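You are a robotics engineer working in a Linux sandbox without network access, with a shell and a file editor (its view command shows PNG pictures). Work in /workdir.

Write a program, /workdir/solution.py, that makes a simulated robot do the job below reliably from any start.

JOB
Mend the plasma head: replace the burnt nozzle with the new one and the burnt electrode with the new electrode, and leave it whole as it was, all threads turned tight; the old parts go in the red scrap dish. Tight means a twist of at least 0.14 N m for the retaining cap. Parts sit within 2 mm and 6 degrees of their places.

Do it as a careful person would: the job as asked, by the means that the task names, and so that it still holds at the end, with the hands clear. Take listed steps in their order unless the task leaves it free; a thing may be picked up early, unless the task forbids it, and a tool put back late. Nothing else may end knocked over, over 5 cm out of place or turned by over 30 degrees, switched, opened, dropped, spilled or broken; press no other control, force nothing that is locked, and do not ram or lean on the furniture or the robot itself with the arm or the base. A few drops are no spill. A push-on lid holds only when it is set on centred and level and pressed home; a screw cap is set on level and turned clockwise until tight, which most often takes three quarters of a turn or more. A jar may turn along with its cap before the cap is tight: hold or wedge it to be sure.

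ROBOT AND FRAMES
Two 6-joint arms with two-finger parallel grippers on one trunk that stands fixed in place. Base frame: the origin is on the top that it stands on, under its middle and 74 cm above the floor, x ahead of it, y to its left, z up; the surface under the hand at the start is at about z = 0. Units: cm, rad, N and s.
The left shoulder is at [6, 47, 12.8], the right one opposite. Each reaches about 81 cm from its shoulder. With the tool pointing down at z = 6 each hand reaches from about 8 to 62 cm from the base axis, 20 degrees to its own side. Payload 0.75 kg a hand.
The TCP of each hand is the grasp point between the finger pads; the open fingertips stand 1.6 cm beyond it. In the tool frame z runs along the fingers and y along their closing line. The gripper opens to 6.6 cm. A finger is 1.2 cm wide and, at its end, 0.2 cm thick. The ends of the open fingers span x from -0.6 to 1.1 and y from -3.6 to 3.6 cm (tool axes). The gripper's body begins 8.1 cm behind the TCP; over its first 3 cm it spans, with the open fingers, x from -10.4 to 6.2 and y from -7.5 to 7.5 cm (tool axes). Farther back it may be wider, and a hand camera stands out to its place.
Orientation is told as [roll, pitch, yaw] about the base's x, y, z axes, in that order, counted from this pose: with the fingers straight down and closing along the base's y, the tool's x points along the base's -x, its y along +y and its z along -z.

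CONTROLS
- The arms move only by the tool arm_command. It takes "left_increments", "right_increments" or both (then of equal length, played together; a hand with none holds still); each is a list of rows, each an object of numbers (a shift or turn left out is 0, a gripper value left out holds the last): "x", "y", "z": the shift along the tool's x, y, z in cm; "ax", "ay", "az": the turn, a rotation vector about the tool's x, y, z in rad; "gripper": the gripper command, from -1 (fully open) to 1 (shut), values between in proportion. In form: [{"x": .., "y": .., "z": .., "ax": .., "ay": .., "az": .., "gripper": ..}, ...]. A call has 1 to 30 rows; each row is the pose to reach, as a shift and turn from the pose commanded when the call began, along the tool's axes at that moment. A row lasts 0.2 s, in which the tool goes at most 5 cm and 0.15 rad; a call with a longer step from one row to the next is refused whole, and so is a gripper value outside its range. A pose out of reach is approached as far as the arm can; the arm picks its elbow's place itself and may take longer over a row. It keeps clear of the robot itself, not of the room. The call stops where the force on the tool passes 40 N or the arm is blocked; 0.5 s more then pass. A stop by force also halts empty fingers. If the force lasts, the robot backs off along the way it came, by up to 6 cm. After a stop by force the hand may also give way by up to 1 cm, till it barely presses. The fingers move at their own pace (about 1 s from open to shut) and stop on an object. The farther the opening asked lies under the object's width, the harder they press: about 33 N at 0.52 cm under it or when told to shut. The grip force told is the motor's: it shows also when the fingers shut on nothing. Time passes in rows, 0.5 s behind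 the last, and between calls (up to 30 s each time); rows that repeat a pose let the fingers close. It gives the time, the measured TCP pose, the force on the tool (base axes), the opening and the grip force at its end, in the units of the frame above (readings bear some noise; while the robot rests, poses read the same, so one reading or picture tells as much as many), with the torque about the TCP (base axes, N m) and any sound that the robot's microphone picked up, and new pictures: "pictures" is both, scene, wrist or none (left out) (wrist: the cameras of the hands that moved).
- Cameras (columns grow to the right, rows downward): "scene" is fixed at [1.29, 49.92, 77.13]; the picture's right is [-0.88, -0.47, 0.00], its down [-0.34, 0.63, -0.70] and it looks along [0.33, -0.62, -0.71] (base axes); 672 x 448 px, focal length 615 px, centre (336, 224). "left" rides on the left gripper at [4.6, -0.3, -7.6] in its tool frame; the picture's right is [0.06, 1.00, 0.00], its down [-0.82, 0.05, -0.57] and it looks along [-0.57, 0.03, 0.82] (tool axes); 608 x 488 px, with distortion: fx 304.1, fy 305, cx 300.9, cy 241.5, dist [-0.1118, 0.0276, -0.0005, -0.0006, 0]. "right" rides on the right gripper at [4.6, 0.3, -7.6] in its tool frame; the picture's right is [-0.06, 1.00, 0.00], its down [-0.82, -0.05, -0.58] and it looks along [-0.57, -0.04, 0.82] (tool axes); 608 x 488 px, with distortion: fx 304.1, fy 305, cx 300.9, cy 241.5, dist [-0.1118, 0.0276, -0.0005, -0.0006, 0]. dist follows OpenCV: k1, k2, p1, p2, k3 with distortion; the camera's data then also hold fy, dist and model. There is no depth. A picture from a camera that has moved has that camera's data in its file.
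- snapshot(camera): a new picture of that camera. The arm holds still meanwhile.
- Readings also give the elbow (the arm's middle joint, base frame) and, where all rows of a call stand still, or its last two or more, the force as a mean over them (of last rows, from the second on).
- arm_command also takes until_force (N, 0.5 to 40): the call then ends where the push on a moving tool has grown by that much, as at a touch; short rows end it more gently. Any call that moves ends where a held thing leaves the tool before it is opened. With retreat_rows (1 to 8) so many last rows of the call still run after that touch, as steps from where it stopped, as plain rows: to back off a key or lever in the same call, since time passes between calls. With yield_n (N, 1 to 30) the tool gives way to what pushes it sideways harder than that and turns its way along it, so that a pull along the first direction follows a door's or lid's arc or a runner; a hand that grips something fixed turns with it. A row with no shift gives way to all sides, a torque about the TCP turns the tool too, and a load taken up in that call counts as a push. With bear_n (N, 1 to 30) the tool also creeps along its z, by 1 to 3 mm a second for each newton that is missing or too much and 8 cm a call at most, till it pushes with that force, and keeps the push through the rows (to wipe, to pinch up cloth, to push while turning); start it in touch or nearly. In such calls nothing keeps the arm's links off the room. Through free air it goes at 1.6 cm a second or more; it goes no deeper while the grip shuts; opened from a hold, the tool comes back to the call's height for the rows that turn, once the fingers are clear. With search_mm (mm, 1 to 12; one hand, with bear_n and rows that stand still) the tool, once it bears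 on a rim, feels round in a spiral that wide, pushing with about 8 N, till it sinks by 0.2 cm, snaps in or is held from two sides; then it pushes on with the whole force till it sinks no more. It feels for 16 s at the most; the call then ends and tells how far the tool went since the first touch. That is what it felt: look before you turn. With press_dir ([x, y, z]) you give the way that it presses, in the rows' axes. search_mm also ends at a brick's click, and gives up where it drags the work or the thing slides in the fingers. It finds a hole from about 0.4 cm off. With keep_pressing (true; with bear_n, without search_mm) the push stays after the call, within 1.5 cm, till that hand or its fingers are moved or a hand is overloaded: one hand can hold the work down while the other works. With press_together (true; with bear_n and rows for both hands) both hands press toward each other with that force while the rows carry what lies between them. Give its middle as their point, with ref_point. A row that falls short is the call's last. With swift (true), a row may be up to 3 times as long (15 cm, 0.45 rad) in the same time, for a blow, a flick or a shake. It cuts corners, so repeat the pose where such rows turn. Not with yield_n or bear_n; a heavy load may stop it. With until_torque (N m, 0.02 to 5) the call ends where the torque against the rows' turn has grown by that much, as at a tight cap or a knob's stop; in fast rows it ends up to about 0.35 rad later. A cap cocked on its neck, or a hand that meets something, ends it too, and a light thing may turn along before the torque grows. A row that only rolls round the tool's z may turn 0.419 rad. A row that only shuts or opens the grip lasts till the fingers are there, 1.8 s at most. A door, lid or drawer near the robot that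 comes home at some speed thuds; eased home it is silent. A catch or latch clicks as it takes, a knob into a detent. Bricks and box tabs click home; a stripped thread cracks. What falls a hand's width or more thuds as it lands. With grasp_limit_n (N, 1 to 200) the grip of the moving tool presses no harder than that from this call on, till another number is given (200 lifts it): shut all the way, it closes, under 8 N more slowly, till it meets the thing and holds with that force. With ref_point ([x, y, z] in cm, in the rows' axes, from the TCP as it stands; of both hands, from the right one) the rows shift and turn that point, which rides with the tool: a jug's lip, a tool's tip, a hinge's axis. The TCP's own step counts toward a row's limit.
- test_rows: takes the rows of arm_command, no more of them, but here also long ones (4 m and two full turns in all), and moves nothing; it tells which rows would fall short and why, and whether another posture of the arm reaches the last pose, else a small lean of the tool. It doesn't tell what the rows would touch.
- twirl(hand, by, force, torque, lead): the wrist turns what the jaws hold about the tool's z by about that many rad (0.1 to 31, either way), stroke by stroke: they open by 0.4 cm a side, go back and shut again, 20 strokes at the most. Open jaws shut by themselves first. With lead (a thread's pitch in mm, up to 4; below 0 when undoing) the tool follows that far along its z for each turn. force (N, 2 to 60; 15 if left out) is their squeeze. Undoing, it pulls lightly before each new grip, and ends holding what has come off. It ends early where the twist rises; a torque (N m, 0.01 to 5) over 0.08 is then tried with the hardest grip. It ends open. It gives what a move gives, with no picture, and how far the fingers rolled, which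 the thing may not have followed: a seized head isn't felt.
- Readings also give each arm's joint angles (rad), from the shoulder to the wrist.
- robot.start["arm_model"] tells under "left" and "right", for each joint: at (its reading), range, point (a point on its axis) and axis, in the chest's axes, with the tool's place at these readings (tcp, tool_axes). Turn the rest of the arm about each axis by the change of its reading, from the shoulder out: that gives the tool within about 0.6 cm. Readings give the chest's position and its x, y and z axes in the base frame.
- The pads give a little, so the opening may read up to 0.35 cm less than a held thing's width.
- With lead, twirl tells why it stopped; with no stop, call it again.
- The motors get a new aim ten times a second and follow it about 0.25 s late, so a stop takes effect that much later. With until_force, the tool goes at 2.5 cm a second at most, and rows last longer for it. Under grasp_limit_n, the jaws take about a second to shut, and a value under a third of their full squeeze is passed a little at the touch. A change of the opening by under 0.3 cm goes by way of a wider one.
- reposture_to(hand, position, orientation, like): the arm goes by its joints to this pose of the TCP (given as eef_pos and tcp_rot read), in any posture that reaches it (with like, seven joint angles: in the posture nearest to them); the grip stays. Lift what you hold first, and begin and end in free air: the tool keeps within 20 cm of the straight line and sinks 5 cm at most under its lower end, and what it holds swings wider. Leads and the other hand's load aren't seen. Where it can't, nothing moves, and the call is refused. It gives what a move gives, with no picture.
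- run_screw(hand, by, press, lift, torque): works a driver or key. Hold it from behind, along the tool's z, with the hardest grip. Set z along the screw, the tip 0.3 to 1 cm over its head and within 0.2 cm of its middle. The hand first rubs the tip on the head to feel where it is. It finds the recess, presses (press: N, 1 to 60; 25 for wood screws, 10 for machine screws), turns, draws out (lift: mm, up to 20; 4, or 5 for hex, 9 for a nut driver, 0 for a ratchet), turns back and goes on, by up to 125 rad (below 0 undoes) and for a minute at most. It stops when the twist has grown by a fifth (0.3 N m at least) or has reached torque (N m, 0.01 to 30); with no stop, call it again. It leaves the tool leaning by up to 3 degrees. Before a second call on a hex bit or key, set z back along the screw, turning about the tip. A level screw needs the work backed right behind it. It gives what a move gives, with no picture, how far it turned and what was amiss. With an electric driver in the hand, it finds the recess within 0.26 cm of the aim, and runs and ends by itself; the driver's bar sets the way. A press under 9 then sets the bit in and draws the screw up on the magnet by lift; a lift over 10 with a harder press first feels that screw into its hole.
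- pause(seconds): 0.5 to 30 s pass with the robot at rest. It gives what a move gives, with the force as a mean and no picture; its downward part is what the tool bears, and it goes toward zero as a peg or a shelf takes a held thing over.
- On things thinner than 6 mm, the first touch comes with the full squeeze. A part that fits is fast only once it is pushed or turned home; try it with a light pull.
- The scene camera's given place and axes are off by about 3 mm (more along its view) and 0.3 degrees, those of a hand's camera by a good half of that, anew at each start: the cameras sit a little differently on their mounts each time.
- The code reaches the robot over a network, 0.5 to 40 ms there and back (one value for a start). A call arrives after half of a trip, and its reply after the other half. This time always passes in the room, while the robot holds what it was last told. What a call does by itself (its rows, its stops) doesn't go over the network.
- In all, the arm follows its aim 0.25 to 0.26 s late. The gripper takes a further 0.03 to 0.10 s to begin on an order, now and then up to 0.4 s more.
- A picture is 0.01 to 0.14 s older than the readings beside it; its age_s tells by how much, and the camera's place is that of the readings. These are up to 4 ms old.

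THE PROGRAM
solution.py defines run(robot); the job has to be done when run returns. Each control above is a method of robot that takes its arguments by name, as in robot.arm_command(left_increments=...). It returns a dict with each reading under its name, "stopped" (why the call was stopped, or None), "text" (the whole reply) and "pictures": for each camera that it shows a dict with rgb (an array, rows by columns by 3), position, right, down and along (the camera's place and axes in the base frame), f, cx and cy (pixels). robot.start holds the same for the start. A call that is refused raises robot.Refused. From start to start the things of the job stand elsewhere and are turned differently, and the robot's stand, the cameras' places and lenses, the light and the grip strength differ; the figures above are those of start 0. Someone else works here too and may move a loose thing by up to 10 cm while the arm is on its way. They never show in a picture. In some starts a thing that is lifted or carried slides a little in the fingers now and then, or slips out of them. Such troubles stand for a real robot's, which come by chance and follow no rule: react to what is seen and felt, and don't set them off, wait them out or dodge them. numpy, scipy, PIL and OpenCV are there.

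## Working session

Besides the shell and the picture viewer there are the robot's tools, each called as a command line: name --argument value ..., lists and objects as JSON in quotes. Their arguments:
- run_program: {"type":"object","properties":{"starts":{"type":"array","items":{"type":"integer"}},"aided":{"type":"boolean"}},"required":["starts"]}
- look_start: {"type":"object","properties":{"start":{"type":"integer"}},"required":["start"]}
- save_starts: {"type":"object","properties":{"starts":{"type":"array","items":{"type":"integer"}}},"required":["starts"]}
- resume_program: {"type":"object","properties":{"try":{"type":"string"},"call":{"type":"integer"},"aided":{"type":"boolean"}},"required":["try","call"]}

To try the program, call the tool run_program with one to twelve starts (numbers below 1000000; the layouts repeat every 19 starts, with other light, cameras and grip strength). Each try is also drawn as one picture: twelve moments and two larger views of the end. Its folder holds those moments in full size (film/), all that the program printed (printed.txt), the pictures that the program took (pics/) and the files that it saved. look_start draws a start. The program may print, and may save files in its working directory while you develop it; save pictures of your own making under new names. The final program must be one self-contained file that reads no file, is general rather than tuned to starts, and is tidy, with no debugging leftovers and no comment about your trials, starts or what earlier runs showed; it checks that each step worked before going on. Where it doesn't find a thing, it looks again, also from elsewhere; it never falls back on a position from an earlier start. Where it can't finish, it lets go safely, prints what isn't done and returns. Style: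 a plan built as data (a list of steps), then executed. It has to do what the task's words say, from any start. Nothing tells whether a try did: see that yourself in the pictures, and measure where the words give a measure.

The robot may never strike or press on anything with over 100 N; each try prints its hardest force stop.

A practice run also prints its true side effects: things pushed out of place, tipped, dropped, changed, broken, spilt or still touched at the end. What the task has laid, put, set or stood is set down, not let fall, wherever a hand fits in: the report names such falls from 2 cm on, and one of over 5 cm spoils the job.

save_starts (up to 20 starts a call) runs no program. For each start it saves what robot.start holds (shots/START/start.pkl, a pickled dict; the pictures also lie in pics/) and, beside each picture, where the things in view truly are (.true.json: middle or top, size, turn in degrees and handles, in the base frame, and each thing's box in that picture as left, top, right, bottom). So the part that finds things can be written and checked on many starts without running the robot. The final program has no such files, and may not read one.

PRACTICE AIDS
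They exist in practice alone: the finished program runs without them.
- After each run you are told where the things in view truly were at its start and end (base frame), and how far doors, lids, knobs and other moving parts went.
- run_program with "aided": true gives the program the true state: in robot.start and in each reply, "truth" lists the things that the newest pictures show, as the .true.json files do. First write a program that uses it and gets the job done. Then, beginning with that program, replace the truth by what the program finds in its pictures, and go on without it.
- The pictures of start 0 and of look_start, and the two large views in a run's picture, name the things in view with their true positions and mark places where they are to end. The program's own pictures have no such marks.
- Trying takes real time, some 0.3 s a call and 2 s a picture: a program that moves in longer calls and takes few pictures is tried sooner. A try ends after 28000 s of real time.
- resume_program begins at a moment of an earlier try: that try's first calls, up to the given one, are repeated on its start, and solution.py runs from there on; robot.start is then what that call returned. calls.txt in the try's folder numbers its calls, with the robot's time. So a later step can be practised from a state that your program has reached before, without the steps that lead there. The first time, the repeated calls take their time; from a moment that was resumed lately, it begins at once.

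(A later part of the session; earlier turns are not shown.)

```bash
cd /workdir && cat src/h_handling.py src/i_turning.py src/j_plan.py dev/trace.py dev/build.sh
```

```text
# ------------------------------------------------------------------------------------------ handling

HOVER = 6.5
LEANS = np.arange(0, 0.85, 0.1)
SWINGS = (0, 0.35, -0.35, 0.7, -0.7, 1.05, -1.05, 1.4, -1.4)
Carry = namedtuple("Carry", "cost arm taking leaving")


def grasp_pose(part, foot, rotation, pinch=PINCH):
    return pose(foot + part.pinch * UP - rotation @ pinch, rotation)


def erect_over(arm, foot):
    """The tool pose that has the held part upright with its foot at that point."""
    place = arm.tool @ arm.grip
    return shifted(turned_about(arm.tool, turn_onto(place[:3, 2], UP), place[:3, 3]), foot - place[:3, 3])


def best_turn(bench, arm, part, foot, lean):
    """The cost and the rotation of the handiest way to hold an upright part there with that lean."""
    options = []
    rise = part.stops[0] - foot[2] if foot[2] > 9 else HOVER
    for swing in SWINGS:
        rotation = tool_rotation(bearing(arm.shoulder, foot) + swing, lean)
        tool = grasp_pose(part, foot, rotation)
        room = bench.clearance(tool, part)
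        if room > 0.3:
            options.append((0.15 * abs(swing) + 0.3 * max(0, 2.5 - room), swing, tool))
    for cost, _, tool in sorted(options, key=lambda option: option[:2]):
        if arm.reaches(shifted(tool, rise * UP)) and arm.reaches(tool):
            return cost, tool[:3, :3]
    return None


def plan_carry(bench, part, source, target):
    """The arm and the tool rotations that take an upright part from one point to another, or None."""
    best = None
    for lean in LEANS:
        for arm in sorted(bench.arms, key=lambda arm: apart(arm.shoulder, target)):
            if best and best.cost <= lean:
                return best
            leaving = best_turn(bench, arm, part, target, lean)
            taking = leaving and best_turn(bench, arm, part, source, lean)
            if taking and (best is None or lean + taking[0] + leaving[0] < best.cost):
                best = Carry(lean + taking[0] + leaving[0], arm, taking[1], leaving[1])
    return best


def make_ready(bench, arm):
    """Send the other arm home, and let this one take its bearings on the head if it has not yet."""
    for other in bench.arms:
        if other is not arm:
            other.go_home()
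    if not arm.levelled:
        towards = bearing(arm.shoulder, bench.head.position)
        back = max(4.0, apart(arm.shoulder, bench.head.position) - 57)
        arm.travel(arm.within_reach(pose(bench.head.position - back * heading(towards) + 23 * UP,
                                         tool_rotation(towards, 0.2))), WIDE_OPEN)
        bench.see_head(arm, rough=True)


def take(bench, part, target):
    """Pick a part up in such a way that it can be left at the target, which is given as a function."""
    for _ in range(4):
        expected = part.position
        plan = plan_carry(bench, part, expected, target())
        if plan is None:
            raise Trouble(f"neither arm can carry the {part.name} from where it is")
        arm = plan.arm
        fresh = not arm.levelled
        make_ready(bench, arm)
        if fresh:
            continue
        rise = part.stops[0] - part.position[2] if part in bench.mounted else HOVER
        arm.travel(arm.within_reach(grasp_pose(part, part.position + max(rise, 5) * UP, plan.taking)),
                   opening_for(part))
        sight(bench, arm, part, rough=True)
        if apart(part.position, expected) < 2:
            close_in(bench, arm, part, lambda: grasp_pose(part, centred_foot(part), plan.taking))
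            grasp(bench, arm, part)
            return plan
    raise Trouble(f"the {part.name} does not stay in one place")


def centred_foot(part):
    """Where the part's foot would be if it stood upright under its pinch."""
    return carry(part.place, part.pinch * UP) - part.pinch * UP


def sight(bench, arm, part, rough=False):
    if part not in bench.mounted:
        bench.see_loose(arm, part, rough)
    elif bench.see_mounted(arm, part, bench.see_head(arm, rough)) is None and rough:
        raise Trouble(f"the {part.name} cannot be made out on the head")


def close_in(bench, arm, part, goal):
    """Bring the open fingers down round a part, looking just over its top and again beside it."""
    over = shifted(goal(), (part.shape.height - part.pinch + 1.0) * UP)
    arm.settle(arm.within_reach(over), sideways=0.25, height=0.4)
    sight(bench, arm, part)
    arm.settle(shifted(goal(), 0.5 * UP), sideways=0.12, height=0.25)
    sight(bench, arm, part)
    arm.settle(goal())


def grasp(bench, arm, part):
    arm.shut(part.squeeze)
    if abs(arm.opening - part.width + 0.1) > 0.35:
        arm.release(opening_for(part))
        raise Trouble(f"the fingers did not shut on the {part.name} as they should")
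    arm.held, arm.grip = part, inverse(arm.tool) @ part.place
    arm.grip[1, 3] = 0


def lift(bench, arm):
    """Draw the held part straight up until it is clear.  Tells whether it came."""
    part, low = arm.held, arm.tool
    arm.move(shifted(low, 0.9 * UP), step=CREEP, free=False)
    if arm.tool[2, 3] < low[2, 3] + 0.35:
        arm.move(low, free=False)
        arm.release(opening_for(part))
        return False
    rise = part.stops[0] - part.position[2] if part in bench.mounted else 3.0
    bench.mount(part, None)
    arm.move(shifted(low, rise * UP), step=0.5, free=False)
    return True


def bring(arm, rotation, foot):
    arm.travel(arm.within_reach(pose(foot - rotation @ arm.grip[:3, 3], rotation)))


def set_down(arm, foot):
    """Lower the held part until it stands, and let go."""
    part = arm.held
    arm.settle(erect_over(arm, foot + 0.9 * UP), arm.grip[:3, 3], sideways=0.3, height=0.2)
    above = arm.tool
    for depth in np.arange(0.5, 2.2, 0.3):
        arm.move(shifted(above, -depth * UP), step=CREEP, free=False)
        if arm.tool[2, 3] > above[2, 3] - depth + 0.3:
            break
    part.place = pose(carry(arm.tool, arm.grip[:3, 3]))
    let_go(arm, part)


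def let_go(arm, part):
    arm.release(opening_for(part))
    arm.move(arm.within_reach(shifted(arm.tool, (part.shape.height - part.pinch + 2) * UP)), free=False)


def watch(bench, arm):
    """Where the held part's foot is from the head's, and how the part tilts."""
    if not bench.see_held(arm, bench.see_head(arm)):
        raise Trouble(f"the {arm.held.name} cannot be made out in the fingers")
    return arm.held.position - bench.head.position, tilt_of(arm.held.place)


def line_up(bench, arm, height, sideways):
    for _ in range(5):
        arm.settle(erect_over(arm, bench.head.position + height * UP), arm.grip[:3, 3], sideways, height=0.2)
        offset, tilt = watch(bench, arm)
        if np.hypot(*offset[:2]) < sideways + 0.03 and tilt < 0.04:
            return


def push_home(bench, arm):
    """Feed the held part down the head's axis.  Tells whether it went all the way."""
    for height in arm.held.pushes:
        for _ in range(2):
            arm.move(erect_over(arm, bench.head.position + height * UP), step=CREEP, free=False)
            offset, tilt = watch(bench, arm)
            if offset[2] < height + 0.28 or tilt > 0.12:
                break
        if offset[2] > height + 0.28 or tilt > 0.12:
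            return False
    return True


def insert(bench, arm):
    part = arm.held
    bench.see_held(arm, bench.see_head(arm, rough=True))
    for height in part.stops[:-1]:
        line_up(bench, arm, height, 0.15)
    for _ in range(4):
        line_up(bench, arm, part.stops[-1], 0.06)
        if push_home(bench, arm):
            bench.mount(part, pose(max(part.pushes[-1] + 0.1, part.seat) * UP if part is bench.cap else part.seat * UP))
            let_go(arm, part)
            return
        arm.move(shifted(arm.tool, (part.stops[-1] - part.position[2]) * UP), step=0.5, free=False)
        watch(bench, arm)
    raise Trouble(f"the {part.name} does not go in")


# ------------------------------------------------------------------------------------ turning the cap

TURNING_PINCH = np.array([0.08, 0.0, 1.3])
# The tool's lean and how far it may swing to either side: upright where the arm reaches that far.
STROKES = ((0.0, 2.6), (0.15, 1.0), (0.3, 0.9), (0.45, 0.8))
THREAD_ANGLE = 21.0
TIGHT = 0.25


class Wrench:
    """A hand round the cap, turning it stroke by stroke.  Swings count anticlockwise as seen from above."""

    def __init__(self, bench):
        self.bench, self.cap = bench, bench.cap
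        self.arm = min(bench.arms, key=lambda arm: apart(arm.shoulder, bench.head.position))
        arm = self.arm
        make_ready(bench, arm)
        self.lean = 0.0
        arm.travel(arm.within_reach(shifted(self.pose_at(0), HOVER * UP)), WIDE_OPEN)
        sight(bench, arm, self.cap, rough=True)
        for self.lean, self.reach in STROKES:
            if arm.reaches(self.pose_at(min(self.reach, 1.0)), least_bend=0.3):
                break
        else:
            raise Trouble("the head is too far away to turn its cap")
        arm.settle(arm.within_reach(shifted(self.pose_at(0), 2.5 * UP)), sideways=0.25, height=0.4)
        sight(bench, arm, self.cap)
        arm.settle(self.pose_at(0), sideways=0.2, height=0.3)

    def pose_at(self, swing):
        rotation = tool_rotation(bearing(self.arm.shoulder, self.bench.head.position) + swing, self.lean)
        return grasp_pose(self.cap, centred_foot(self.cap), rotation, TURNING_PINCH)

    @property
    def swing(self):
        return turn_of(self.arm.tool[:3, :3] @ self.pose_at(0)[:3, :3].T)[2]

    def swing_to(self, swing, step=0.4, **options):
        """Tells why the hand stopped short, if it did."""
        if self.lean == 0:
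            return self.arm.spin(self.swing - swing, step, **options)
        return self.arm.orbit(self.bench.head.position, swing - self.swing, min(step, 0.1), **options)

    def take_hold(self, swing):
        self.swing_to(swing)
        sight(self.bench, self.arm, self.cap)
        self.arm.settle(self.pose_at(self.swing))
        self.arm.shut(self.cap.squeeze)
        if abs(self.arm.opening - self.cap.width + 0.1) > 0.35:
            raise Trouble("the fingers did not shut on the cap as they should")

    def leave(self):
        self.arm.release(WIDE_OPEN)
        self.swing_to(0.0)
        self.arm.move(self.arm.within_reach(shifted(self.arm.tool, 4 * UP)), free=False)

    def undo(self, angle):
        for _ in range(int(np.ceil(angle / (2 * self.reach)))):
            self.take_hold(-self.reach)
            self.swing_to(self.reach, 0.3)
            self.arm.release(WIDE_OPEN)

    def tighten(self):
        for _ in range(int(np.ceil(1.6 * THREAD_ANGLE / (2 * self.reach)))):
            self.take_hold(self.reach)
            self.arm.move(shifted(self.arm.tool, -0.15 * UP), step=CREEP, free=False)
            stopped = self.swing_to(-self.reach, 0.18, until_torque=TIGHT)
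            print("   stroke", stopped, self.swing, self.arm.twist, self.bench.mounted[self.cap][2, 3])
            if stopped:
                return
            self.arm.release(WIDE_OPEN)
        raise Trouble("the cap does not come tight")


# ---------------------------------------------------------------------------------------------- steps

def survey(bench):
    for arm in bench.arms:
        arm.go_home()
        arm.calibrate_camera(arm.look())
    bench.locate(bench.head, bench.dish, bench.new_nozzle, bench.new_electrode)


def unscrew_cap(bench, angle=THREAD_ANGLE):
    wrench = Wrench(bench)
    wrench.undo(angle)
    wrench.leave()


def set_cap_aside(bench):
    cap = bench.cap
    spot = min(bench.free_spots()[:12], key=lambda point: carry_cost(bench, cap, cap.position, point))
    plan = take(bench, cap, lambda: spot)
    if not lift(bench, plan.arm):
        unscrew_cap(bench, 5.0)
        raise Trouble("the cap was not yet free")
    bring(plan.arm, plan.leaving, spot + 3 * UP)
    bench.see_held(plan.arm, plan.arm.look())
    set_down(plan.arm, spot)
    bench.see_loose(plan.arm, cap)


def carry_cost(bench, part, source, target):
    plan = plan_carry(bench, part, source, target)
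    return np.inf if plan is None else plan.cost + 0.02 * apart(source, target)


def scrap(bench, part, along):
    """Take a burnt part off the head and stand it in the dish, so far beyond the middle as seen from the arm."""
    def spot():
        shoulder = min((arm.shoulder for arm in bench.arms), key=lambda point: apart(point, bench.dish.position))
        return bench.dish.position + along * heading(bearing(shoulder, bench.dish.position)) + DISH_FLOOR * UP
    plan = take(bench, part, spot)
    arm = plan.arm
    if not lift(bench, arm):
        raise Trouble(f"the {part.name} does not come off")
    bring(arm, plan.leaving, spot() + 11 * UP)
    bench.see_loose(arm, bench.dish, rough=True)
    bring(arm, plan.leaving, spot() + 4 * UP)
    bench.see_loose(arm, bench.dish)
    set_down(arm, spot())


def fit_part(bench, part):
    plan = take(bench, part, lambda: bench.head.position + part.seat * UP)
    arm = plan.arm
    if not lift(bench, arm):
        raise Trouble(f"the {part.name} does not come off the bench")
    bring(arm, plan.leaving, bench.head.position + (part.stops[0] + 1.5) * UP)
    insert(bench, arm)
    offset = bench.see_mounted(arm, part, bench.see_head(arm))
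    print("   seated", part.name, offset is not None and (offset[:3, 3].round(2), tilt_of(offset)))


def tighten_cap(bench):
    wrench = Wrench(bench)
    wrench.tighten()
    wrench.leave()
    offset = bench.see_mounted(wrench.arm, bench.cap, bench.see_head(wrench.arm))
    print("   seated", offset is not None and (offset[:3, 3].round(2), tilt_of(offset)))


def clear_hands(bench):
    for arm in bench.arms:
        arm.go_home()


Step = namedtuple("Step", "what action arguments")


def make_plan(bench):
    return [
        Step("find the head, the dish and the new parts", survey, ()),
        Step("unscrew the cap", unscrew_cap, ()),
        Step("set the cap aside", set_cap_aside, ()),
        Step("put the burnt nozzle in the dish", scrap, (bench.burnt_nozzle, 2.8)),
        Step("put the burnt electrode in the dish", scrap, (bench.burnt_electrode, -1.5)),
        Step("put the new electrode in", fit_part, (bench.new_electrode,)),
        Step("put the new nozzle on", fit_part, (bench.new_nozzle,)),
        Step("put the cap on", fit_part, (bench.cap,)),
        Step("screw the cap tight", tighten_cap, ()),
        Step("take the hands away", clear_hands, ()),
    ]


def run(robot):
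    bench = Bench(robot)
    plan = make_plan(bench)
    for index, step in enumerate(plan):
        for attempt in range(3):
            try:
                step.action(bench, *step.arguments)
                break
            except Trouble as trouble:
                print(f"Trouble in '{step.what}': {trouble}")
                if any(arm.held for arm in bench.arms):
                    return
                if isinstance(trouble, Missing):
                    bench.locate(trouble.thing)
        else:
            print("Not done:", "; ".join(later.what for later in plan[index:]))
            return
    print("The head is mended.")


# ---- dev tracing (not part of the final program)
import pickle as _pk, sys as _sys, time as _time, traceback as _tb, os as _os
_run, _fit, _plan = run, fit, make_plan
_LOG=[]; _F=None; _ST={'truth':{},'clock':0,'n':0}
np.set_printoptions(suppress=True,linewidth=250,precision=2)
def _w(*a): print(*a,file=_F); _F.flush()
def _who(depth=2,n=4):
    f=_sys._getframe(depth); out=[]
    while f and len(out)<n:
        if f.f_code.co_name not in('_send','<lambda>','run','_run','call','<listcomp>','act'): out.append(f.f_code.co_name)
        f=f.f_back
    return '<'.join(out)
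class _Robot:
    def __init__(s,r): s._r=r; s.start=r.start; s.Refused=r.Refused
    def __getattr__(s,name):
        def call(**k):
            o=getattr(s._r,name)(**k); _ST['n']+=1
            _LOG.append((name,k,{a:b for a,b in o.items() if a!='pictures'}))
            _ST['clock']=o.get('clock',_ST['clock'])
            if name=='arm_command':
                h='left' if 'left_increments' in k else 'right'
                extra=[l for l in o['text'].split('\n') if not l.startswith(('clock','left','right','chest'))]
                _w('%3d t%.0f %s n%d'%(_ST['n'],o['clock'],h[0],len(k[h+'_increments'])),_who(),np.array(o[h+'_eef_pos']),'F',o[h+'_wrist_force'],'Tz',o[h+'_ft_torque'][2],'w',o[h+'_gripper_width'],*extra)
            elif name=='snapshot':
                _ST['truth']={t['name']:t for t in o.get('truth',[]) if 'centre' in t}
                _w('%3d snapshot'%_ST['n'],k['camera'],' '.join('%s%s/%s'%(''.join(x[0] for x in n.split()),t['centre'],t['tilt']) for n,t in _ST['truth'].items() if n.startswith(('new','burnt','ret','swirl'))).replace(', ',','))
            return o
        return call
def fit(shape,guess,sights,pivot,spread,span=0,frame=np.eye(3)):
    r=_fit(shape,guess,sights,pivot,spread,span,frame); who=_who(2,2)
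    if 'search' not in who:
        _w('      fit',who,'%.2f/%d'%(r.share,r.count),'at',r.place[:3,3],'tilt %.1f'%np.degrees(tilt_of(r.place)),'moved',carry(r.place@inverse(guess),pivot)-pivot)
        v,ob=sights[0]; _ST.setdefault('fits',[]).append((_ST['n'],who,marks_of(v,shape,r.place,pivot,ob).pixels.astype(np.float32),r.place,v.camera))
    return r
def make_plan(bench):
    _ST['bench']=bench
    def wrap(step):
        def act(*a):
            _w('==',step.what); return step.action(*a)
        return step._replace(action=act)
    return [wrap(s) for s in _plan(bench)]
def run(robot):
    global _F, print
    _F=open('trace.txt','w'); _p=print
    def print(*a,**k):
        _p(*a,**k)
        if 'file' not in k: _p('>>',*a,file=_F)
    t=_time.time()
    try: _run(_Robot(robot))
    except Exception: _w(_tb.format_exc()); print(_tb.format_exc()[-700:])
    finally:
        _pk.dump((robot.start,_LOG,_ST.get('fits')),open('log.pkl','wb')); _w('wall',_time.time()-t,'cpu',_time.process_time())
#!/bin/bash
cd /workdir
if [ "$1" = final ]; then cat src/*.py > solution.py; else cat src/*.py dev/trace.py $1 > solution.py; fi
python3 -m py_compile solution.py && wc -l solution.py; rm -rf __pycache__; date
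```

```bash
cd /workdir && dev/build.sh
```

```text
1470 solution.py
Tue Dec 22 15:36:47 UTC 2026
```

run_program --starts '[0,4,12]' --aided true

```text
start 0: the program ran to its end; ended at 132 s after 94 calls; force stops 0; side effects: ts old nozzle is still touched; picture: runs/009_start0/film.png
truly, at the start (base frame, cm): plasma head middle [30.6, -2.8, 5.6], turned -59.0 degrees; new electrode middle [34.3, -27.9, 2.8], turned -148.0 degrees; new nozzle middle [20.1, -20.7, 2.0], turned 42.0 degrees; retaining cap middle [30.6, -2.8, 12.3], turned -59.0 degrees; burnt nozzle middle [30.6, -2.8, 13.9], turned -59.0 degrees; red scrap dish top [30.1, 19.6, 0.4], turned -83.0 degrees; head leaflet middle [51.6, 8.1, 13.3], turned -92.0 degrees; red scrap dish middle [30.1, 19.6, 1.4], turned -83.0 degrees; green spares tray middle [36.2, -28.0, 1.2], turned -94.0 degrees; die spring middle [12.0, 3.0, 1.1], turned -85.0 degrees; die spring middle [10.0, -31.0, 1.1], turned -99.0 degrees; insulating bush middle [22.0, 39.0, 1.3], turned -94.0 degrees
truly, at the end (base frame, cm): plasma head middle [30.6, -2.8, 5.6], turned -59.0 degrees; swirl ring middle [30.7, -2.8, 11.4], turned -58.0 degrees; new electrode middle [34.3, -27.9, 2.8], turned -148.0 degrees; new nozzle middle [20.1, -20.7, 2.0], turned 42.0 degrees; retaining cap middle [17.4, -10.3, 2.2], turned -5.0 degrees; burnt nozzle middle [30.6, -2.7, 17.6], turned -57.0 degrees; red scrap dish top [30.1, 19.6, 0.4], turned -83.0 degrees; head leaflet middle [51.6, 8.1, 13.3], turned -92.0 degrees; die spring middle [12.0, 3.0, 1.1], turned -85.0 degrees; red scrap dish middle [30.1, 19.6, 1.4], turned -83.0 degrees; green spares tray middle [36.2, -28.0, 1.2], turned -94.0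 degrees; die spring middle [10.0, -31.0, 1.1], turned -99.0 degrees
^^^^^^^^^^^
  File "solution.py", line 804, in travel
    self.move(*stations, step=FAST, opening=opening)
    ~~~~~~~~~^^^^^^^^^^^^^^^^^^^^^^^^^^^^^^^^^^^^^^^
  File "solution.py", line 771, in move
    stopped = self._send(aims, opening)
  File "solution.py", line 734, in _send
    reply = self.robot.arm_command(**{f"{self.side}_increments": rows}, **options)
  File "solution.py", line 1435, in call
    o=getattr(s._r,name)(**k); _ST['n']+=1
           ~~~~~~~~~~~~^^
Refused: row 1 steps farther than a row can; nothing moved

start 4: the program ran to its end; ended at 146 s after 106 calls; force stops 0; side effects: none; picture: runs/009_start4/film.png
truly, at the start (base frame, cm): plasma head middle [33.8, 10.4, 5.6], turned -103.0 degrees; new electrode middle [38.4, -20.7, 2.8], turned 72.0 degrees; new nozzle middle [9.0, -8.3, 2.0], turned -101.0 degrees; retaining cap middle [33.8, 10.4, 12.3], turned -103.0 degrees; burnt nozzle middle [33.8, 10.4, 13.9], turned -103.0 degrees; red scrap dish top [31.6, 27.5, 0.4], turned -99.0 degrees; red scrap dish middle [31.6, 27.5, 1.4], turned -99.0 degrees; green spares tray middle [34.0, -16.2, 1.2], turned -120.0 degrees; die spring middle [12.0, 13.0, 1.1], turned -85.0 degrees; head leaflet middle [60.7, 10.7, 13.3], turned -91.0 degrees; die spring middle [10.0, -21.0, 1.1], turned -99.0 degrees; insulating bush middle [22.0, 49.0, 1.3], turned -94.0 degrees
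truly, at the end (base frame, cm): plasma head middle [33.8, 10.4, 5.6], turned -103.0 degrees; swirl ring middle [33.8, 10.3, 11.4], turned -102.0 degrees; new electrode middle [38.4, -20.7, 2.8], turned 72.0 degrees; new nozzle middle [9.0, -8.3, 2.0], turned -101.0 degrees; retaining cap middle [19.0, 14.2, 2.2], turned -76.0 degrees; burnt nozzle middle [33.7, 25.8, 2.4], turned -83.0 degrees; burnt electrode middle [33.8, 10.4, 12.3], turned -103.0 degrees; red scrap dish top [31.6, 27.5, 0.4], turned -99.0 degrees; red scrap dish middle [31.6, 27.5, 1.4], turned -99.0 degrees; head leaflet middle [60.7, 10.7, 13.3], turned -91.0 degrees; die spring middle [12.0, 13.0, 1.1], turned -85.0 degrees; green spares tray middle [34.0, -16.2, 1.2], turned -120.0 degrees; die spring middle [10.0, -21.0, 1.1], turned -99.0 degrees; insulating bush middle [22.0, 49.0, 1.3], turned -94.0 degrees
Trouble in 'put the burnt electrode in the dish': the burnt electrode cannot be made out on the head
Trouble in 'put the burnt electrode in the dish': the burnt electrode cannot be made out on the head
Trouble in 'put the burnt electrode in the dish': the burnt electrode cannot be made out on the head
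Not done: put the burnt electrode in the dish; put the new electrode in; put the new nozzle on; put the cap on; screw the cap tight; take the hands away

start 12: the program ran to its end; ended at 227 s after 186 calls; force stops 0; side effects: ts swirl is still touched; ts electrode is still touched; picture: runs/009_start12/film.png
truly, at the start (base frame, cm): plasma head middle [38.1, -0.9, 5.6], turned -58.0 degrees; new electrode middle [32.2, -24.0, 2.8], turned -173.0 degrees; new nozzle middle [24.7, 0.5, 2.0], turned 24.0 degrees; retaining cap middle [38.1, -0.9, 12.3], turned -58.0 degrees; burnt nozzle middle [38.1, -0.9, 13.9], turned -58.0 degrees; red scrap dish top [25.9, 18.6, 0.4], turned -110.0 degrees; red scrap dish middle [25.9, 18.6, 1.4], turned -110.0 degrees; green spares tray middle [35.2, -25.0, 1.2], turned -94.0 degrees; die spring middle [12.0, 3.0, 1.1], turned -85.0 degrees; head leaflet middle [58.3, -4.8, 13.3], turned -90.0 degrees; die spring middle [10.0, -31.0, 1.1], turned -99.0 degrees; insulating bush middle [22.0, 39.0, 1.3], turned -94.0 degrees
truly, at the end (base frame, cm): plasma head middle [38.1, -0.9, 5.6], turned -58.0 degrees; swirl ring middle [38.0, -0.9, 11.4], turned -56.0 degrees; new electrode middle [38.0, -1.0, 12.8], turned -158.0 degrees; new nozzle middle [24.7, 0.5, 2.0], turned 24.0 degrees; retaining cap middle [25.7, -9.7, 2.2], turned -28.0 degrees; burnt nozzle middle [27.4, 16.4, 2.4], turned -55.0 degrees; burnt electrode middle [25.0, 20.1, 2.7], turned -57.0 degrees; red scrap dish top [25.9, 18.6, 0.4], turned -110.0 degrees; head leaflet middle [58.3, -4.8, 13.3], turned -90.0 degrees; insulating bush middle [22.0, 39.0, 1.3], turned -94.0 degrees; red scrap dish middle [25.9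, 18.6, 1.4], turned -110.0 degrees; green spares tray middle [35.2, -25.0, 1.2], turned -94.0 degrees; die spring middle [12.0, 3.0, 1.1], turned -85.0 degrees; die spring middle [10.0, -31.0, 1.1], turned -99.0 degrees
Trouble in 'put the new electrode in': the new electrode cannot be made out in the fingers
```

```bash
cd /workdir && cut -c1-230 runs/009_start0/trace.txt | head -150
```

```text
      fit calibrate_camera<__init__ 0.88/171 at [34.82  8.64 25.45] tilt 179.1 moved [ 0.37  0.19 -0.28]
      fit calibrate_camera<__init__ 0.89/170 at [ 31.54 -16.45  25.88] tilt 179.4 moved [ 0.13 -0.03 -0.06]
== find the head, the dish and the new parts
  1 t4 l n15 move<travel<go_home<survey [31.72 45.16 25.84] F [7.2, -1.4, 3.7] Tz 0.04 w 6.6
  2 snapshot left ne[34.3,-27.9,2.8]/0 nn[20.1,-20.7,2.0]/0 rc[30.6,-2.8,12.3]/0 bn[30.6,-2.8,13.9]/0
      fit calibrate_camera<survey 0.88/171 at [31.73 45.15 25.84] tilt 178.7 moved [ 0.    0.   -0.01]
  3 t7 r n13 move<travel<go_home<survey [ 31.74 -45.12  25.89] F [6.3, 1.4, 4.1] Tz 0.02 w 6.59
  4 snapshot right ne[34.3,-27.9,2.8]/0 nn[20.1,-20.7,2.0]/0 rc[30.6,-2.8,12.3]/0 bn[30.6,-2.8,13.9]/0
      fit calibrate_camera<survey 0.87/166 at [ 31.76 -45.11  25.87] tilt 179.1 moved [ 0.   -0.01 -0.  ]
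  5 snapshot scene ne[34.3,-27.9,2.8]/0 nn[20.1,-20.7,2.0]/0 rc[30.6,-2.8,12.3]/0 bn[30.6,-2.8,13.9]/0
== unscrew the cap
  6 t12 r n16 move<travel<make_ready<__init__ [29.17 -5.86 23.08] F [-2.7, -7.8, -3.2] Tz -0.06 w 6.59
  7 snapshot right ne[34.3,-27.9,2.8]/0 nn[20.1,-20.7,2.0]/0 rc[30.6,-2.8,12.3]/0 bn[30.6,-2.8,13.9]/0
      fit see_head<make_ready 0.92/584 at [30.14 -1.98  0.05] tilt 1.7 moved [-0.59 -0.44 -0.05]
      fit see_head<make_ready 0.95/271 at [30.14 -2.01  0.12] tilt 1.5 moved [-0.01  0.02  0.07]
  8 t14 r n4 move<travel<__init__<unscrew_cap [30.29 -2.57 20.18] F [3.8, 7.4, 4.6] Tz -0.03 w 6.59
  9 snapshot right ne[34.3,-27.9,2.8]/0 nn[20.1,-20.7,2.0]/0 rc[30.6,-2.8,12.3]/0 bn[30.6,-2.8,13.9]/0
      fit see_head<sight 0.87/571 at [30.33 -2.62 -0.13] tilt 0.2 moved [ 0.09 -0.02 -0.13]
      fit see_head<sight 0.93/259 at [30.33 -2.63 -0.12] tilt 0.2 moved [0.02 0.03 0.01]
      fit see_mounted<sight 0.81/248 at [30.39 -2.62 10.08] tilt 0.1 moved [-0.01 -0.02 -0.02]
 10 t16 r n5 move<settle<__init__<unscrew_cap [30.57 -2.58 15.06] F [-0.5, 0.7, 3.7] Tz -0.04 w 6.59
 11 snapshot right ne[34.3,-27.9,2.8]/0 nn[20.1,-20.7,2.0]/0 rc[30.6,-2.8,12.3]/0 bn[30.6,-2.8,13.9]/0
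      fit see_head<sight 0.93/230 at [30.39 -2.56  0.05] tilt 0.0 moved [-0.02  0.04  0.05]
      fit see_mounted<sight 0.80/214 at [30.38 -2.59 10.09] tilt 0.3 moved [ 0.01 -0.02  0.01]
 12 t17 r n3 move<settle<__init__<unscrew_cap [30.29 -2.64 12.66] F [2.5, 3.1, 2.9] Tz 0.01 w 6.59
 13 t19 r n7 spin<swing_to<take_hold<undo [30.25 -2.62 12.36] F [-2.5, -4.1, 1.1] Tz 0.01 w 6.59
 14 snapshot right ne[34.3,-27.9,2.8]/0 nn[20.1,-20.7,2.0]/0 rc[30.6,-2.8,12.3]/0 bn[30.6,-2.8,13.9]/0
      fit see_head<sight 0.86/163 at [30.43 -2.39  0.01] tilt 0.3 moved [0.02 0.1  0.01]
      fit see_mounted<sight 0.78/189 at [30.42 -2.47 10.08] tilt 0.5 moved [ 0.02  0.04 -0.01]
 15 t20 r n1 move<settle<take_hold<undo [30.43 -2.66 12.41] F [-0.8, -1.2, -3.9] Tz 0.0 w 6.59
 16 t21 r n1 move<settle<take_hold<undo [30.58 -2.6  12.42] F [5.2, 6.8, -0.5] Tz -0.01 w 6.59
 17 t22 r n1 move<settle<take_hold<undo [30.47 -2.48 12.55] F [6.1, 11.1, 0.0] Tz 0.03 w 6.59
 18 t22 r n1 move<settle<take_hold<undo [30.45 -2.5  12.57] F [8.3, 14.4, 1.3] Tz 0.01 w 6.59
 19 t24 r n5 shut<take_hold<undo<unscrew_cap [30.32 -2.47 12.51] F [1.8, 5.0, 1.8] Tz 0.13 w 4.8
 20 t28 r n18 spin<swing_to<undo<unscrew_cap [30.4  -2.54 12.63] F [-1.7, -1.8, 0.0] Tz -0.04 w 4.8
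 21 t29 r n3 release<undo<unscrew_cap<<module> [30.41 -2.51 12.63] F [0.9, 2.5, 0.5] Tz 0.02 w 6.6
 22 t32 r n13 spin<swing_to<take_hold<undo [30.42 -2.47 12.72] F [0.1, 0.1, -0.2] Tz -0.02 w 6.6
 23 snapshot right ne[34.3,-27.9,2.8]/0 nn[20.1,-20.7,2.0]/0 rc[30.6,-2.8,12.4]/0 bn[30.6,-2.8,13.9]/0
      fit see_head<sight 0.88/169 at [30.37 -2.46  0.02] tilt 0.0 moved [-0.03 -0.01  0.02]
      fit see_mounted<sight 0.76/191 at [30.39 -2.47 10.2 ] tilt 0.5 moved [-0.01  0.01  0.12]
 24 t33 r n1 move<settle<take_hold<undo [30.22 -2.64 12.59] F [6.0, 10.9, 0.8] Tz -0.03 w 6.6
 25 t34 r n1 move<settle<take_hold<undo [30.32 -2.41 12.99] F [2.7, 5.6, -2.3] Tz -0.02 w 6.6
 26 t34 r n1 move<settle<take_hold<undo [30.37 -2.69 12.7 ] F [-4.0, -5.6, 0.5] Tz -0.04 w 6.6
 27 t35 r n1 move<settle<take_hold<undo [30.5  -2.48 12.71] F [7.8, 13.7, 1.1] Tz 0.02 w 6.6
 28 t37 r n5 shut<take_hold<undo<unscrew_cap [30.34 -2.39 12.79] F [1.4, 5.1, 0.2] Tz 0.06 w 4.76
 29 t41 r n18 spin<swing_to<undo<unscrew_cap [30.49 -2.5  12.86] F [-1.9, -4.0, -0.9] Tz -0.05 w 4.76
 30 t42 r n3 release<undo<unscrew_cap<<module> [30.53 -2.48 12.87] F [-2.6, -2.6, -1.8] Tz 0.02 w 6.57
 31 t45 r n13 spin<swing_to<take_hold<undo [30.61 -2.4  12.95] F [2.3, 3.3, 1.4] Tz 0.02 w 6.57
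 32 snapshot right ne[34.3,-27.9,2.8]/0 nn[20.1,-20.7,2.0]/0 rc[30.6,-2.8,12.5]/0 bn[30.6,-2.8,13.9]/0
      fit see_head<sight 0.88/168 at [30.4  -2.47  0.  ] tilt 0.0 moved [ 0.02 -0.    0.  ]
      fit see_mounted<sight 0.82/209 at [30.41 -2.46 10.33] tilt 0.3 moved [0.01 0.   0.12]
 33 t46 r n1 move<settle<take_hold<undo [30.33 -2.71 12.97] F [-0.1, -2.4, -4.1] Tz 0.02 w 6.57
 34 t47 r n1 move<settle<take_hold<undo [30.42 -2.35 13.18] F [-3.8, -6.0, -3.4] Tz -0.05 w 6.57
 35 t48 r n1 move<settle<take_hold<undo [30.4  -2.51 13.07] F [-0.2, 0.3, -0.8] Tz -0.01 w 6.57
 36 t49 r n5 shut<take_hold<undo<unscrew_cap [30.33 -2.49 13.2 ] F [-2.4, -4.3, 0.9] Tz -0.02 w 4.77
 37 t53 r n18 spin<swing_to<undo<unscrew_cap [30.4  -2.51 13.3 ] F [1.3, 1.3, 2.2] Tz -0.02 w 4.77
 38 t54 r n3 release<undo<unscrew_cap<<module> [30.45 -2.44 13.3 ] F [0.9, 2.4, -0.3] Tz 0.04 w 6.59
 39 t57 r n13 spin<swing_to<take_hold<undo [30.47 -2.49 13.39] F [1.0, 0.4, 0.1] Tz 0.0 w 6.59
 40 snapshot right ne[34.3,-27.9,2.8]/0 nn[20.1,-20.7,2.0]/0 rc[30.6,-2.8,12.6]/0 bn[30.6,-2.8,13.9]/0
      fit see_head<sight 0.86/168 at [30.39 -2.45 -0.01] tilt 0.1 moved [-0.01  0.01 -0.01]
      fit see_mounted<sight 0.83/213 at [30.41 -2.45 10.45] tilt 0.3 moved [0.01 0.01 0.12]
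 41 t58 r n1 move<settle<take_hold<undo [30.4  -2.56 13.22] F [0.7, 1.0, 3.2] Tz -0.04 w 6.59
 42 t60 r n5 shut<take_hold<undo<unscrew_cap [30.35 -2.57 13.18] F [-2.6, -5.5, 0.0] Tz -0.02 w 4.83
 43 t64 r n18 spin<swing_to<undo<unscrew_cap [30.37 -2.58 13.26] F [-3.1, -4.5, 0.1] Tz -0.02 w 4.83
 44 t65 r n3 release<undo<unscrew_cap<<module> [30.38 -2.56 13.28] F [-1.1, -2.2, -1.1] Tz 0.01 w 6.61
 45 t68 r n13 spin<swing_to<take_hold<undo [30.44 -2.53 13.21] F [2.6, 4.9, 0.8] Tz -0.02 w 6.61
 46 snapshot right ne[34.3,-27.9,2.8]/0 nn[20.1,-20.7,2.0]/0 rc[30.6,-2.8,12.7]/0 bn[30.6,-2.8,13.9]/0
      fit see_head<sight 0.89/170 at [30.41 -2.5   0.01] tilt 0.1 moved [ 0.02 -0.02  0.01]
      fit see_mounted<sight 0.82/210 at [30.46 -2.47 10.53] tilt 0.4 moved [ 0.02 -0.    0.08]
 47 t69 r n1 move<settle<take_hold<undo [30.38 -2.42 13.2 ] F [-6.4, -12.3, -4.2] Tz -0.05 w 6.61
 48 t70 r n1 move<settle<take_hold<undo [30.54 -2.47 13.17] F [-6.4, -11.6, -3.1] Tz -0.03 w 6.61
 49 t71 r n1 move<settle<take_hold<undo [30.47 -2.68 13.07] F [7.3, 12.9, 1.2] Tz -0.01 w 6.61
 50 t72 r n1 move<settle<take_hold<undo [30.48 -2.64 13.03] F [-2.2, -4.1, -3.7] Tz 0.03 w 6.61
 51 t73 r n5 shut<take_hold<undo<unscrew_cap [30.37 -2.46 13.09] F [1.6, 4.7, 2.8] Tz -0.04 w 4.83
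 52 t77 r n18 spin<swing_to<undo<unscrew_cap [30.44 -2.51 13.12] F [-0.4, 1.1, 0.2] Tz -0.02 w 4.83
 53 t78 r n3 release<undo<unscrew_cap<<module> [30.54 -2.43 13.39] F [-2.4, -3.7, -1.5] Tz -0.01 w 6.59
 54 t80 r n3 release<leave<unscrew_cap<<module> [30.55 -2.34 13.61] F [-5.4, -8.9, -4.0] Tz -0.01 w 6.59
 55 t82 r n7 spin<swing_to<leave<unscrew_cap [30.59 -2.41 13.49] F [-3.7, -6.4, -3.3] Tz 0.02 w 6.59
 56 t83 r n4 move<leave<unscrew_cap<<module> [30.67 -2.34 17.64] F [-7.1, -13.4, -4.6] Tz -0.04 w 6.59
== set the cap aside
 57 t87 r n18 move<travel<go_home<free_spots [ 31.65 -44.83  26.38] F [1.2, 1.5, -3.6] Tz -0.05 w 6.59
 58 snapshot scene ne[34.3,-27.9,2.8]/0 nn[20.1,-20.7,2.0]/0 rc[30.6,-2.8,12.7]/0 bn[30.6,-2.8,13.9]/0
 59 t92 r n17 move<travel<take<set_cap_aside [30.79 -2.05 19.59] F [8.8, 15.4, 4.9] Tz 0.01 w 6.59
 60 snapshot right ne[34.3,-27.9,2.8]/0 nn[20.1,-20.7,2.0]/0 rc[30.6,-2.8,12.7]/0 bn[30.6,-2.8,13.9]/0
      fit see_head<sight 0.77/491 at [30.35 -2.71  0.01] tilt 0.1 moved [-0.06 -0.19  0.01]
      fit see_head<sight 0.89/224 at [30.34 -2.71  0.01] tilt 0.2 moved [ 0.04  0.03 -0.  ]
      fit see_mounted<sight 0.78/240 at [30.45 -2.64 10.52] tilt 0.7 moved [-0.   -0.01 -0.01]
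 61 t93 r n3 move<settle<close_in<take [30.69 -2.23 17.15] F [9.2, 16.0, 3.6] Tz -0.03 w 6.59
 62 snapshot right ne[34.3,-27.9,2.8]/0 nn[20.1,-20.7,2.0]/0 rc[30.6,-2.8,12.7]/0 bn[30.6,-2.8,13.9]/0
      fit see_head<sight 0.88/220 at [30.4  -2.65 -0.04] tilt 0.2 moved [ 0.01  0.06 -0.04]
      fit see_mounted<sight 0.82/234 at [30.44 -2.61 10.53] tilt 0.5 moved [-0.01 -0.03  0.01]
 63 t95 r n4 move<settle<close_in<take [30.68 -2.26 13.61] F [7.5, 12.9, 2.2] Tz 0.0 w 6.59
 64 snapshot right ne[34.3,-27.9,2.8]/0 nn[20.1,-20.7,2.0]/0 rc[30.6,-2.8,12.7]/0 bn[30.6,-2.8,13.9]/0
      fit see_head<sight 0.92/208 at [30.39 -2.6  -0.01] tilt 0.0 moved [-0.01  0.   -0.01]
      fit see_mounted<sight 0.83/213 at [30.43 -2.62 10.53] tilt 0.4 moved [ 0.   -0.01  0.  ]
 65 t96 r n1 move<settle<close_in<take [30.61 -2.3  13.23] F [3.0, 6.0, 3.0] Tz 0.02 w 6.59
 66 t97 r n5 shut<grasp<take<set_cap_aside [30.56 -2.23 13.31] F [-2.4, -1.3, -0.2] Tz -0.02 w 4.78
 67 t99 r n4 move<lift<set_cap_aside<<module> [30.63 -2.11 14.37] F [0.1, 1.0, -5.4] Tz 0.01 w 4.78
 68 t101 r n11 move<lift<set_cap_aside<<module> [30.49 -2.08 19.55] F [-8.6, -13.6, -6.7] Tz -0.01 w 4.78
 69 t105 r n15 move<travel<bring<set_cap_aside [17.06 -9.67  5.66] F [0.1, 0.8, 2.9] Tz 0.02 w 4.78
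 70 snapshot right ne[34.3,-27.9,2.8]/0 nn[20.1,-20.7,2.0]/0 rc[17.3,-10.3,5.1]/0 bn[30.6,-2.7,14.0]/1
      fit see_held<set_cap_aside 0.71/200 at [ 17.02 -10.11   2.92] tilt 0.3 moved [0.01 0.04 0.07]
 71 t106 r n3 move<settle<set_down<set_cap_aside [17.06 -9.74  3.52] F [0.0, 1.0, 3.0] Tz 0.01 w 4.78
 72 t107 r n2 move<set_down<set_cap_aside<<module> [17.16 -9.84  2.97] F [0.9, 0.8, 3.4] Tz -0.02 w 4.78
 73 t108 r n2 move<set_down<set_cap_aside<<module> [17.16 -9.8   2.79] F [1.2, -0.2, 8.8] Tz 0.01 w 4.78
 74 t109 r n2 move<set_down<set_cap_aside<<module> [17.14 -9.68  2.78] F [0.7, -1.8, 11.4] Tz 0.09 w 4.78
 75 t110 r n3 release<let_go<set_down<set_cap_aside [17.23 -9.71  2.64] F [-0.7, -1.9, -3.4] Tz -0.01 w 6.61
 76 t112 r n5 move<let_go<set_down<set_cap_aside [17.33 -9.55  7.84] F [0.8, -0.1, -5.8] Tz -0.01 w 6.61
 77 snapshot right sr[30.6,-2.8,11.4]/1 ne[34.3,-27.9,2.8]/0 nn[20.1,-20.7,2.0]/0 rc[17.4,-10.3,2.2]/0 bn[30.6,-2.7,14.0]/1
      fit see_loose<set_cap_aside 0.73/238 at [ 17.09 -10.1    0.05] tilt 0.2 moved [ 0.04 -0.06 -0.02]
== put the burnt nozzle in the dish
 78 t116 r n21 move<travel<go_home<make_ready [ 31.96 -44.85  25.94] F [-5.9, 1.0, -4.8] Tz -0.02 w 6.61
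 79 t120 l n17 move<travel<make_ready<take [28.68  1.2  23.16] F [-7.2, 15.2, -7.0] Tz -0.02 w 6.6
 80 snapshot left sr[30.6,-2.8,11.4]/1 ne[34.3,-27.9,2.8]/0 nn[20.1,-20.7,2.0]/0 rc[17.4,-10.3,2.2]/0 bn[30.6,-2.7,14.0]/1
      fit see_head<make_ready 0.86/492 at [29.03 -5.43  0.7 ] tilt 5.2 moved [-0.54 -0.87  0.34]
      fit see_head<make_ready 0.88/356 at [29.04 -5.42  0.72] tilt 5.0 moved [-0.09 -0.04  0.03]
 81 t122 l n4 move<travel<take<scrap [29.81 -3.61 20.47] F [-9.7, 17.3, -9.1] Tz 0.0 w 4.7
 82 snapshot left sr[30.6,-2.8,11.4]/1 ne[34.3,-27.9,2.8]/0 nn[20.1,-20.7,2.0]/0 rc[17.4,-10.3,2.2]/0 bn[30.6,-2.7,14.0]/1
      fit see_head<sight 0.85/424 at [29.87 -3.49  0.14] tilt 0.0 moved [0.12 0.05 0.14]
      fit see_head<sight 0.92/313 at [29.87 -3.45  0.23] tilt 0.2 moved [-0.04 -0.04  0.08]
      fit see_mounted<sight 0.78/119 at [29.86 -3.51 11.79] tilt 1.3 moved [ 0.04  0.03 -0.11]
 83 t123 l n2 move<settle<close_in<take [29.86 -3.75 18.1 ] F [10.7, -22.6, 7.3] Tz 0.02 w 4.7
 84 t124 l n1 move<settle<close_in<take [30.07 -3.6  18.57] F [5.2, -11.4, 1.3] Tz -0.06 w 4.7
 85 snapshot left sr[30.6,-2.8,11.4]/1 ne[34.3,-27.9,2.8]/0 nn[20.1,-20.7,2.0]/0 rc[17.4,-10.3,2.2]/0 bn[30.6,-2.7,14.0]/1
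      fit see_head<sight 0.91/302 at [29.83 -3.56 -0.01] tilt 0.0 moved [-0.   -0.02 -0.01]
      fit see_mounted<sight 0.76/117 at [29.86 -3.53 11.83] tilt 1.3 moved [0.   0.01 0.04]
 86 t125 l n3 move<settle<close_in<take [30.04 -3.63 15.76] F [10.2, -20.3, 3.8] Tz -0.01 w 4.7
 87 snapshot left sr[30.6,-2.8,11.4]/1 ne[34.3,-27.9,2.8]/0 nn[20.1,-20.7,2.0]/0 rc[17.4,-10.3,2.2]/0 bn[30.6,-2.7,14.0]/1
      fit see_head<sight 0.89/290 at [29.81 -3.59 -0.03] tilt 0.1 moved [-0.02 -0.02 -0.03]
      fit see_mounted<sight 0.84/142 at [29.85 -3.55 11.9 ] tilt 1.4 moved [0.   0.01 0.07]
 88 t126 l n1 move<settle<close_in<take [29.91 -3.6  15.34] F [7.5, -16.0, 2.3] Tz -0.02 w 4.7
 89 t127 l n1 move<settle<close_in<take [29.93 -3.59 15.44] F [-8.4, 15.7, -5.0] Tz 0.03 w 4.7
 90 t128 l n1 move<settle<close_in<take [30.02 -3.73 15.55] F [2.9, -7.1, 5.0] Tz 0.0 w 4.7
 91 t129 l n5 shut<grasp<take<scrap [29.98 -3.72 15.65] F [2.5, -1.6, -0.5] Tz -0.01 w 2.44
 92 t131 l n4 move<lift<scrap<<module> [29.94 -3.62 16.59] F [-8.4, 18.9, -8.1] Tz -0.03 w 2.44
 93 t132 l n6 move<lift<scrap<<module> [29.95 -3.61 19.33] F [-9.6, 19.8, -9.1] Tz -0.02 w 2.44
Traceback (most recent call last):
  File "solution.py", line 1467, in run
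    try: _run(_Robot(robot))
         ~~~~^^^^^^^^^^^^^^^
  File "solution.py", line 1405, in run
    step.action(bench, *step.arguments)
    ~~~~~~~~~~~^^^^^^^^^^^^^^^^^^^^^^^^
  File "solution.py", line 1457, in act
    _w('==',step.what); return step.action(*a)
                               ~~~~~~~~~~~^^^^
  File "solution.py", line 1350, in scrap
    bring(arm, plan.leaving, spot() + 11 * UP)
    ~~~~~^^^^^^^^^^^^^^^^^^^^^^^^^^^^^^^^^^^^^
  File "solution.py", line 1169, in bring
```

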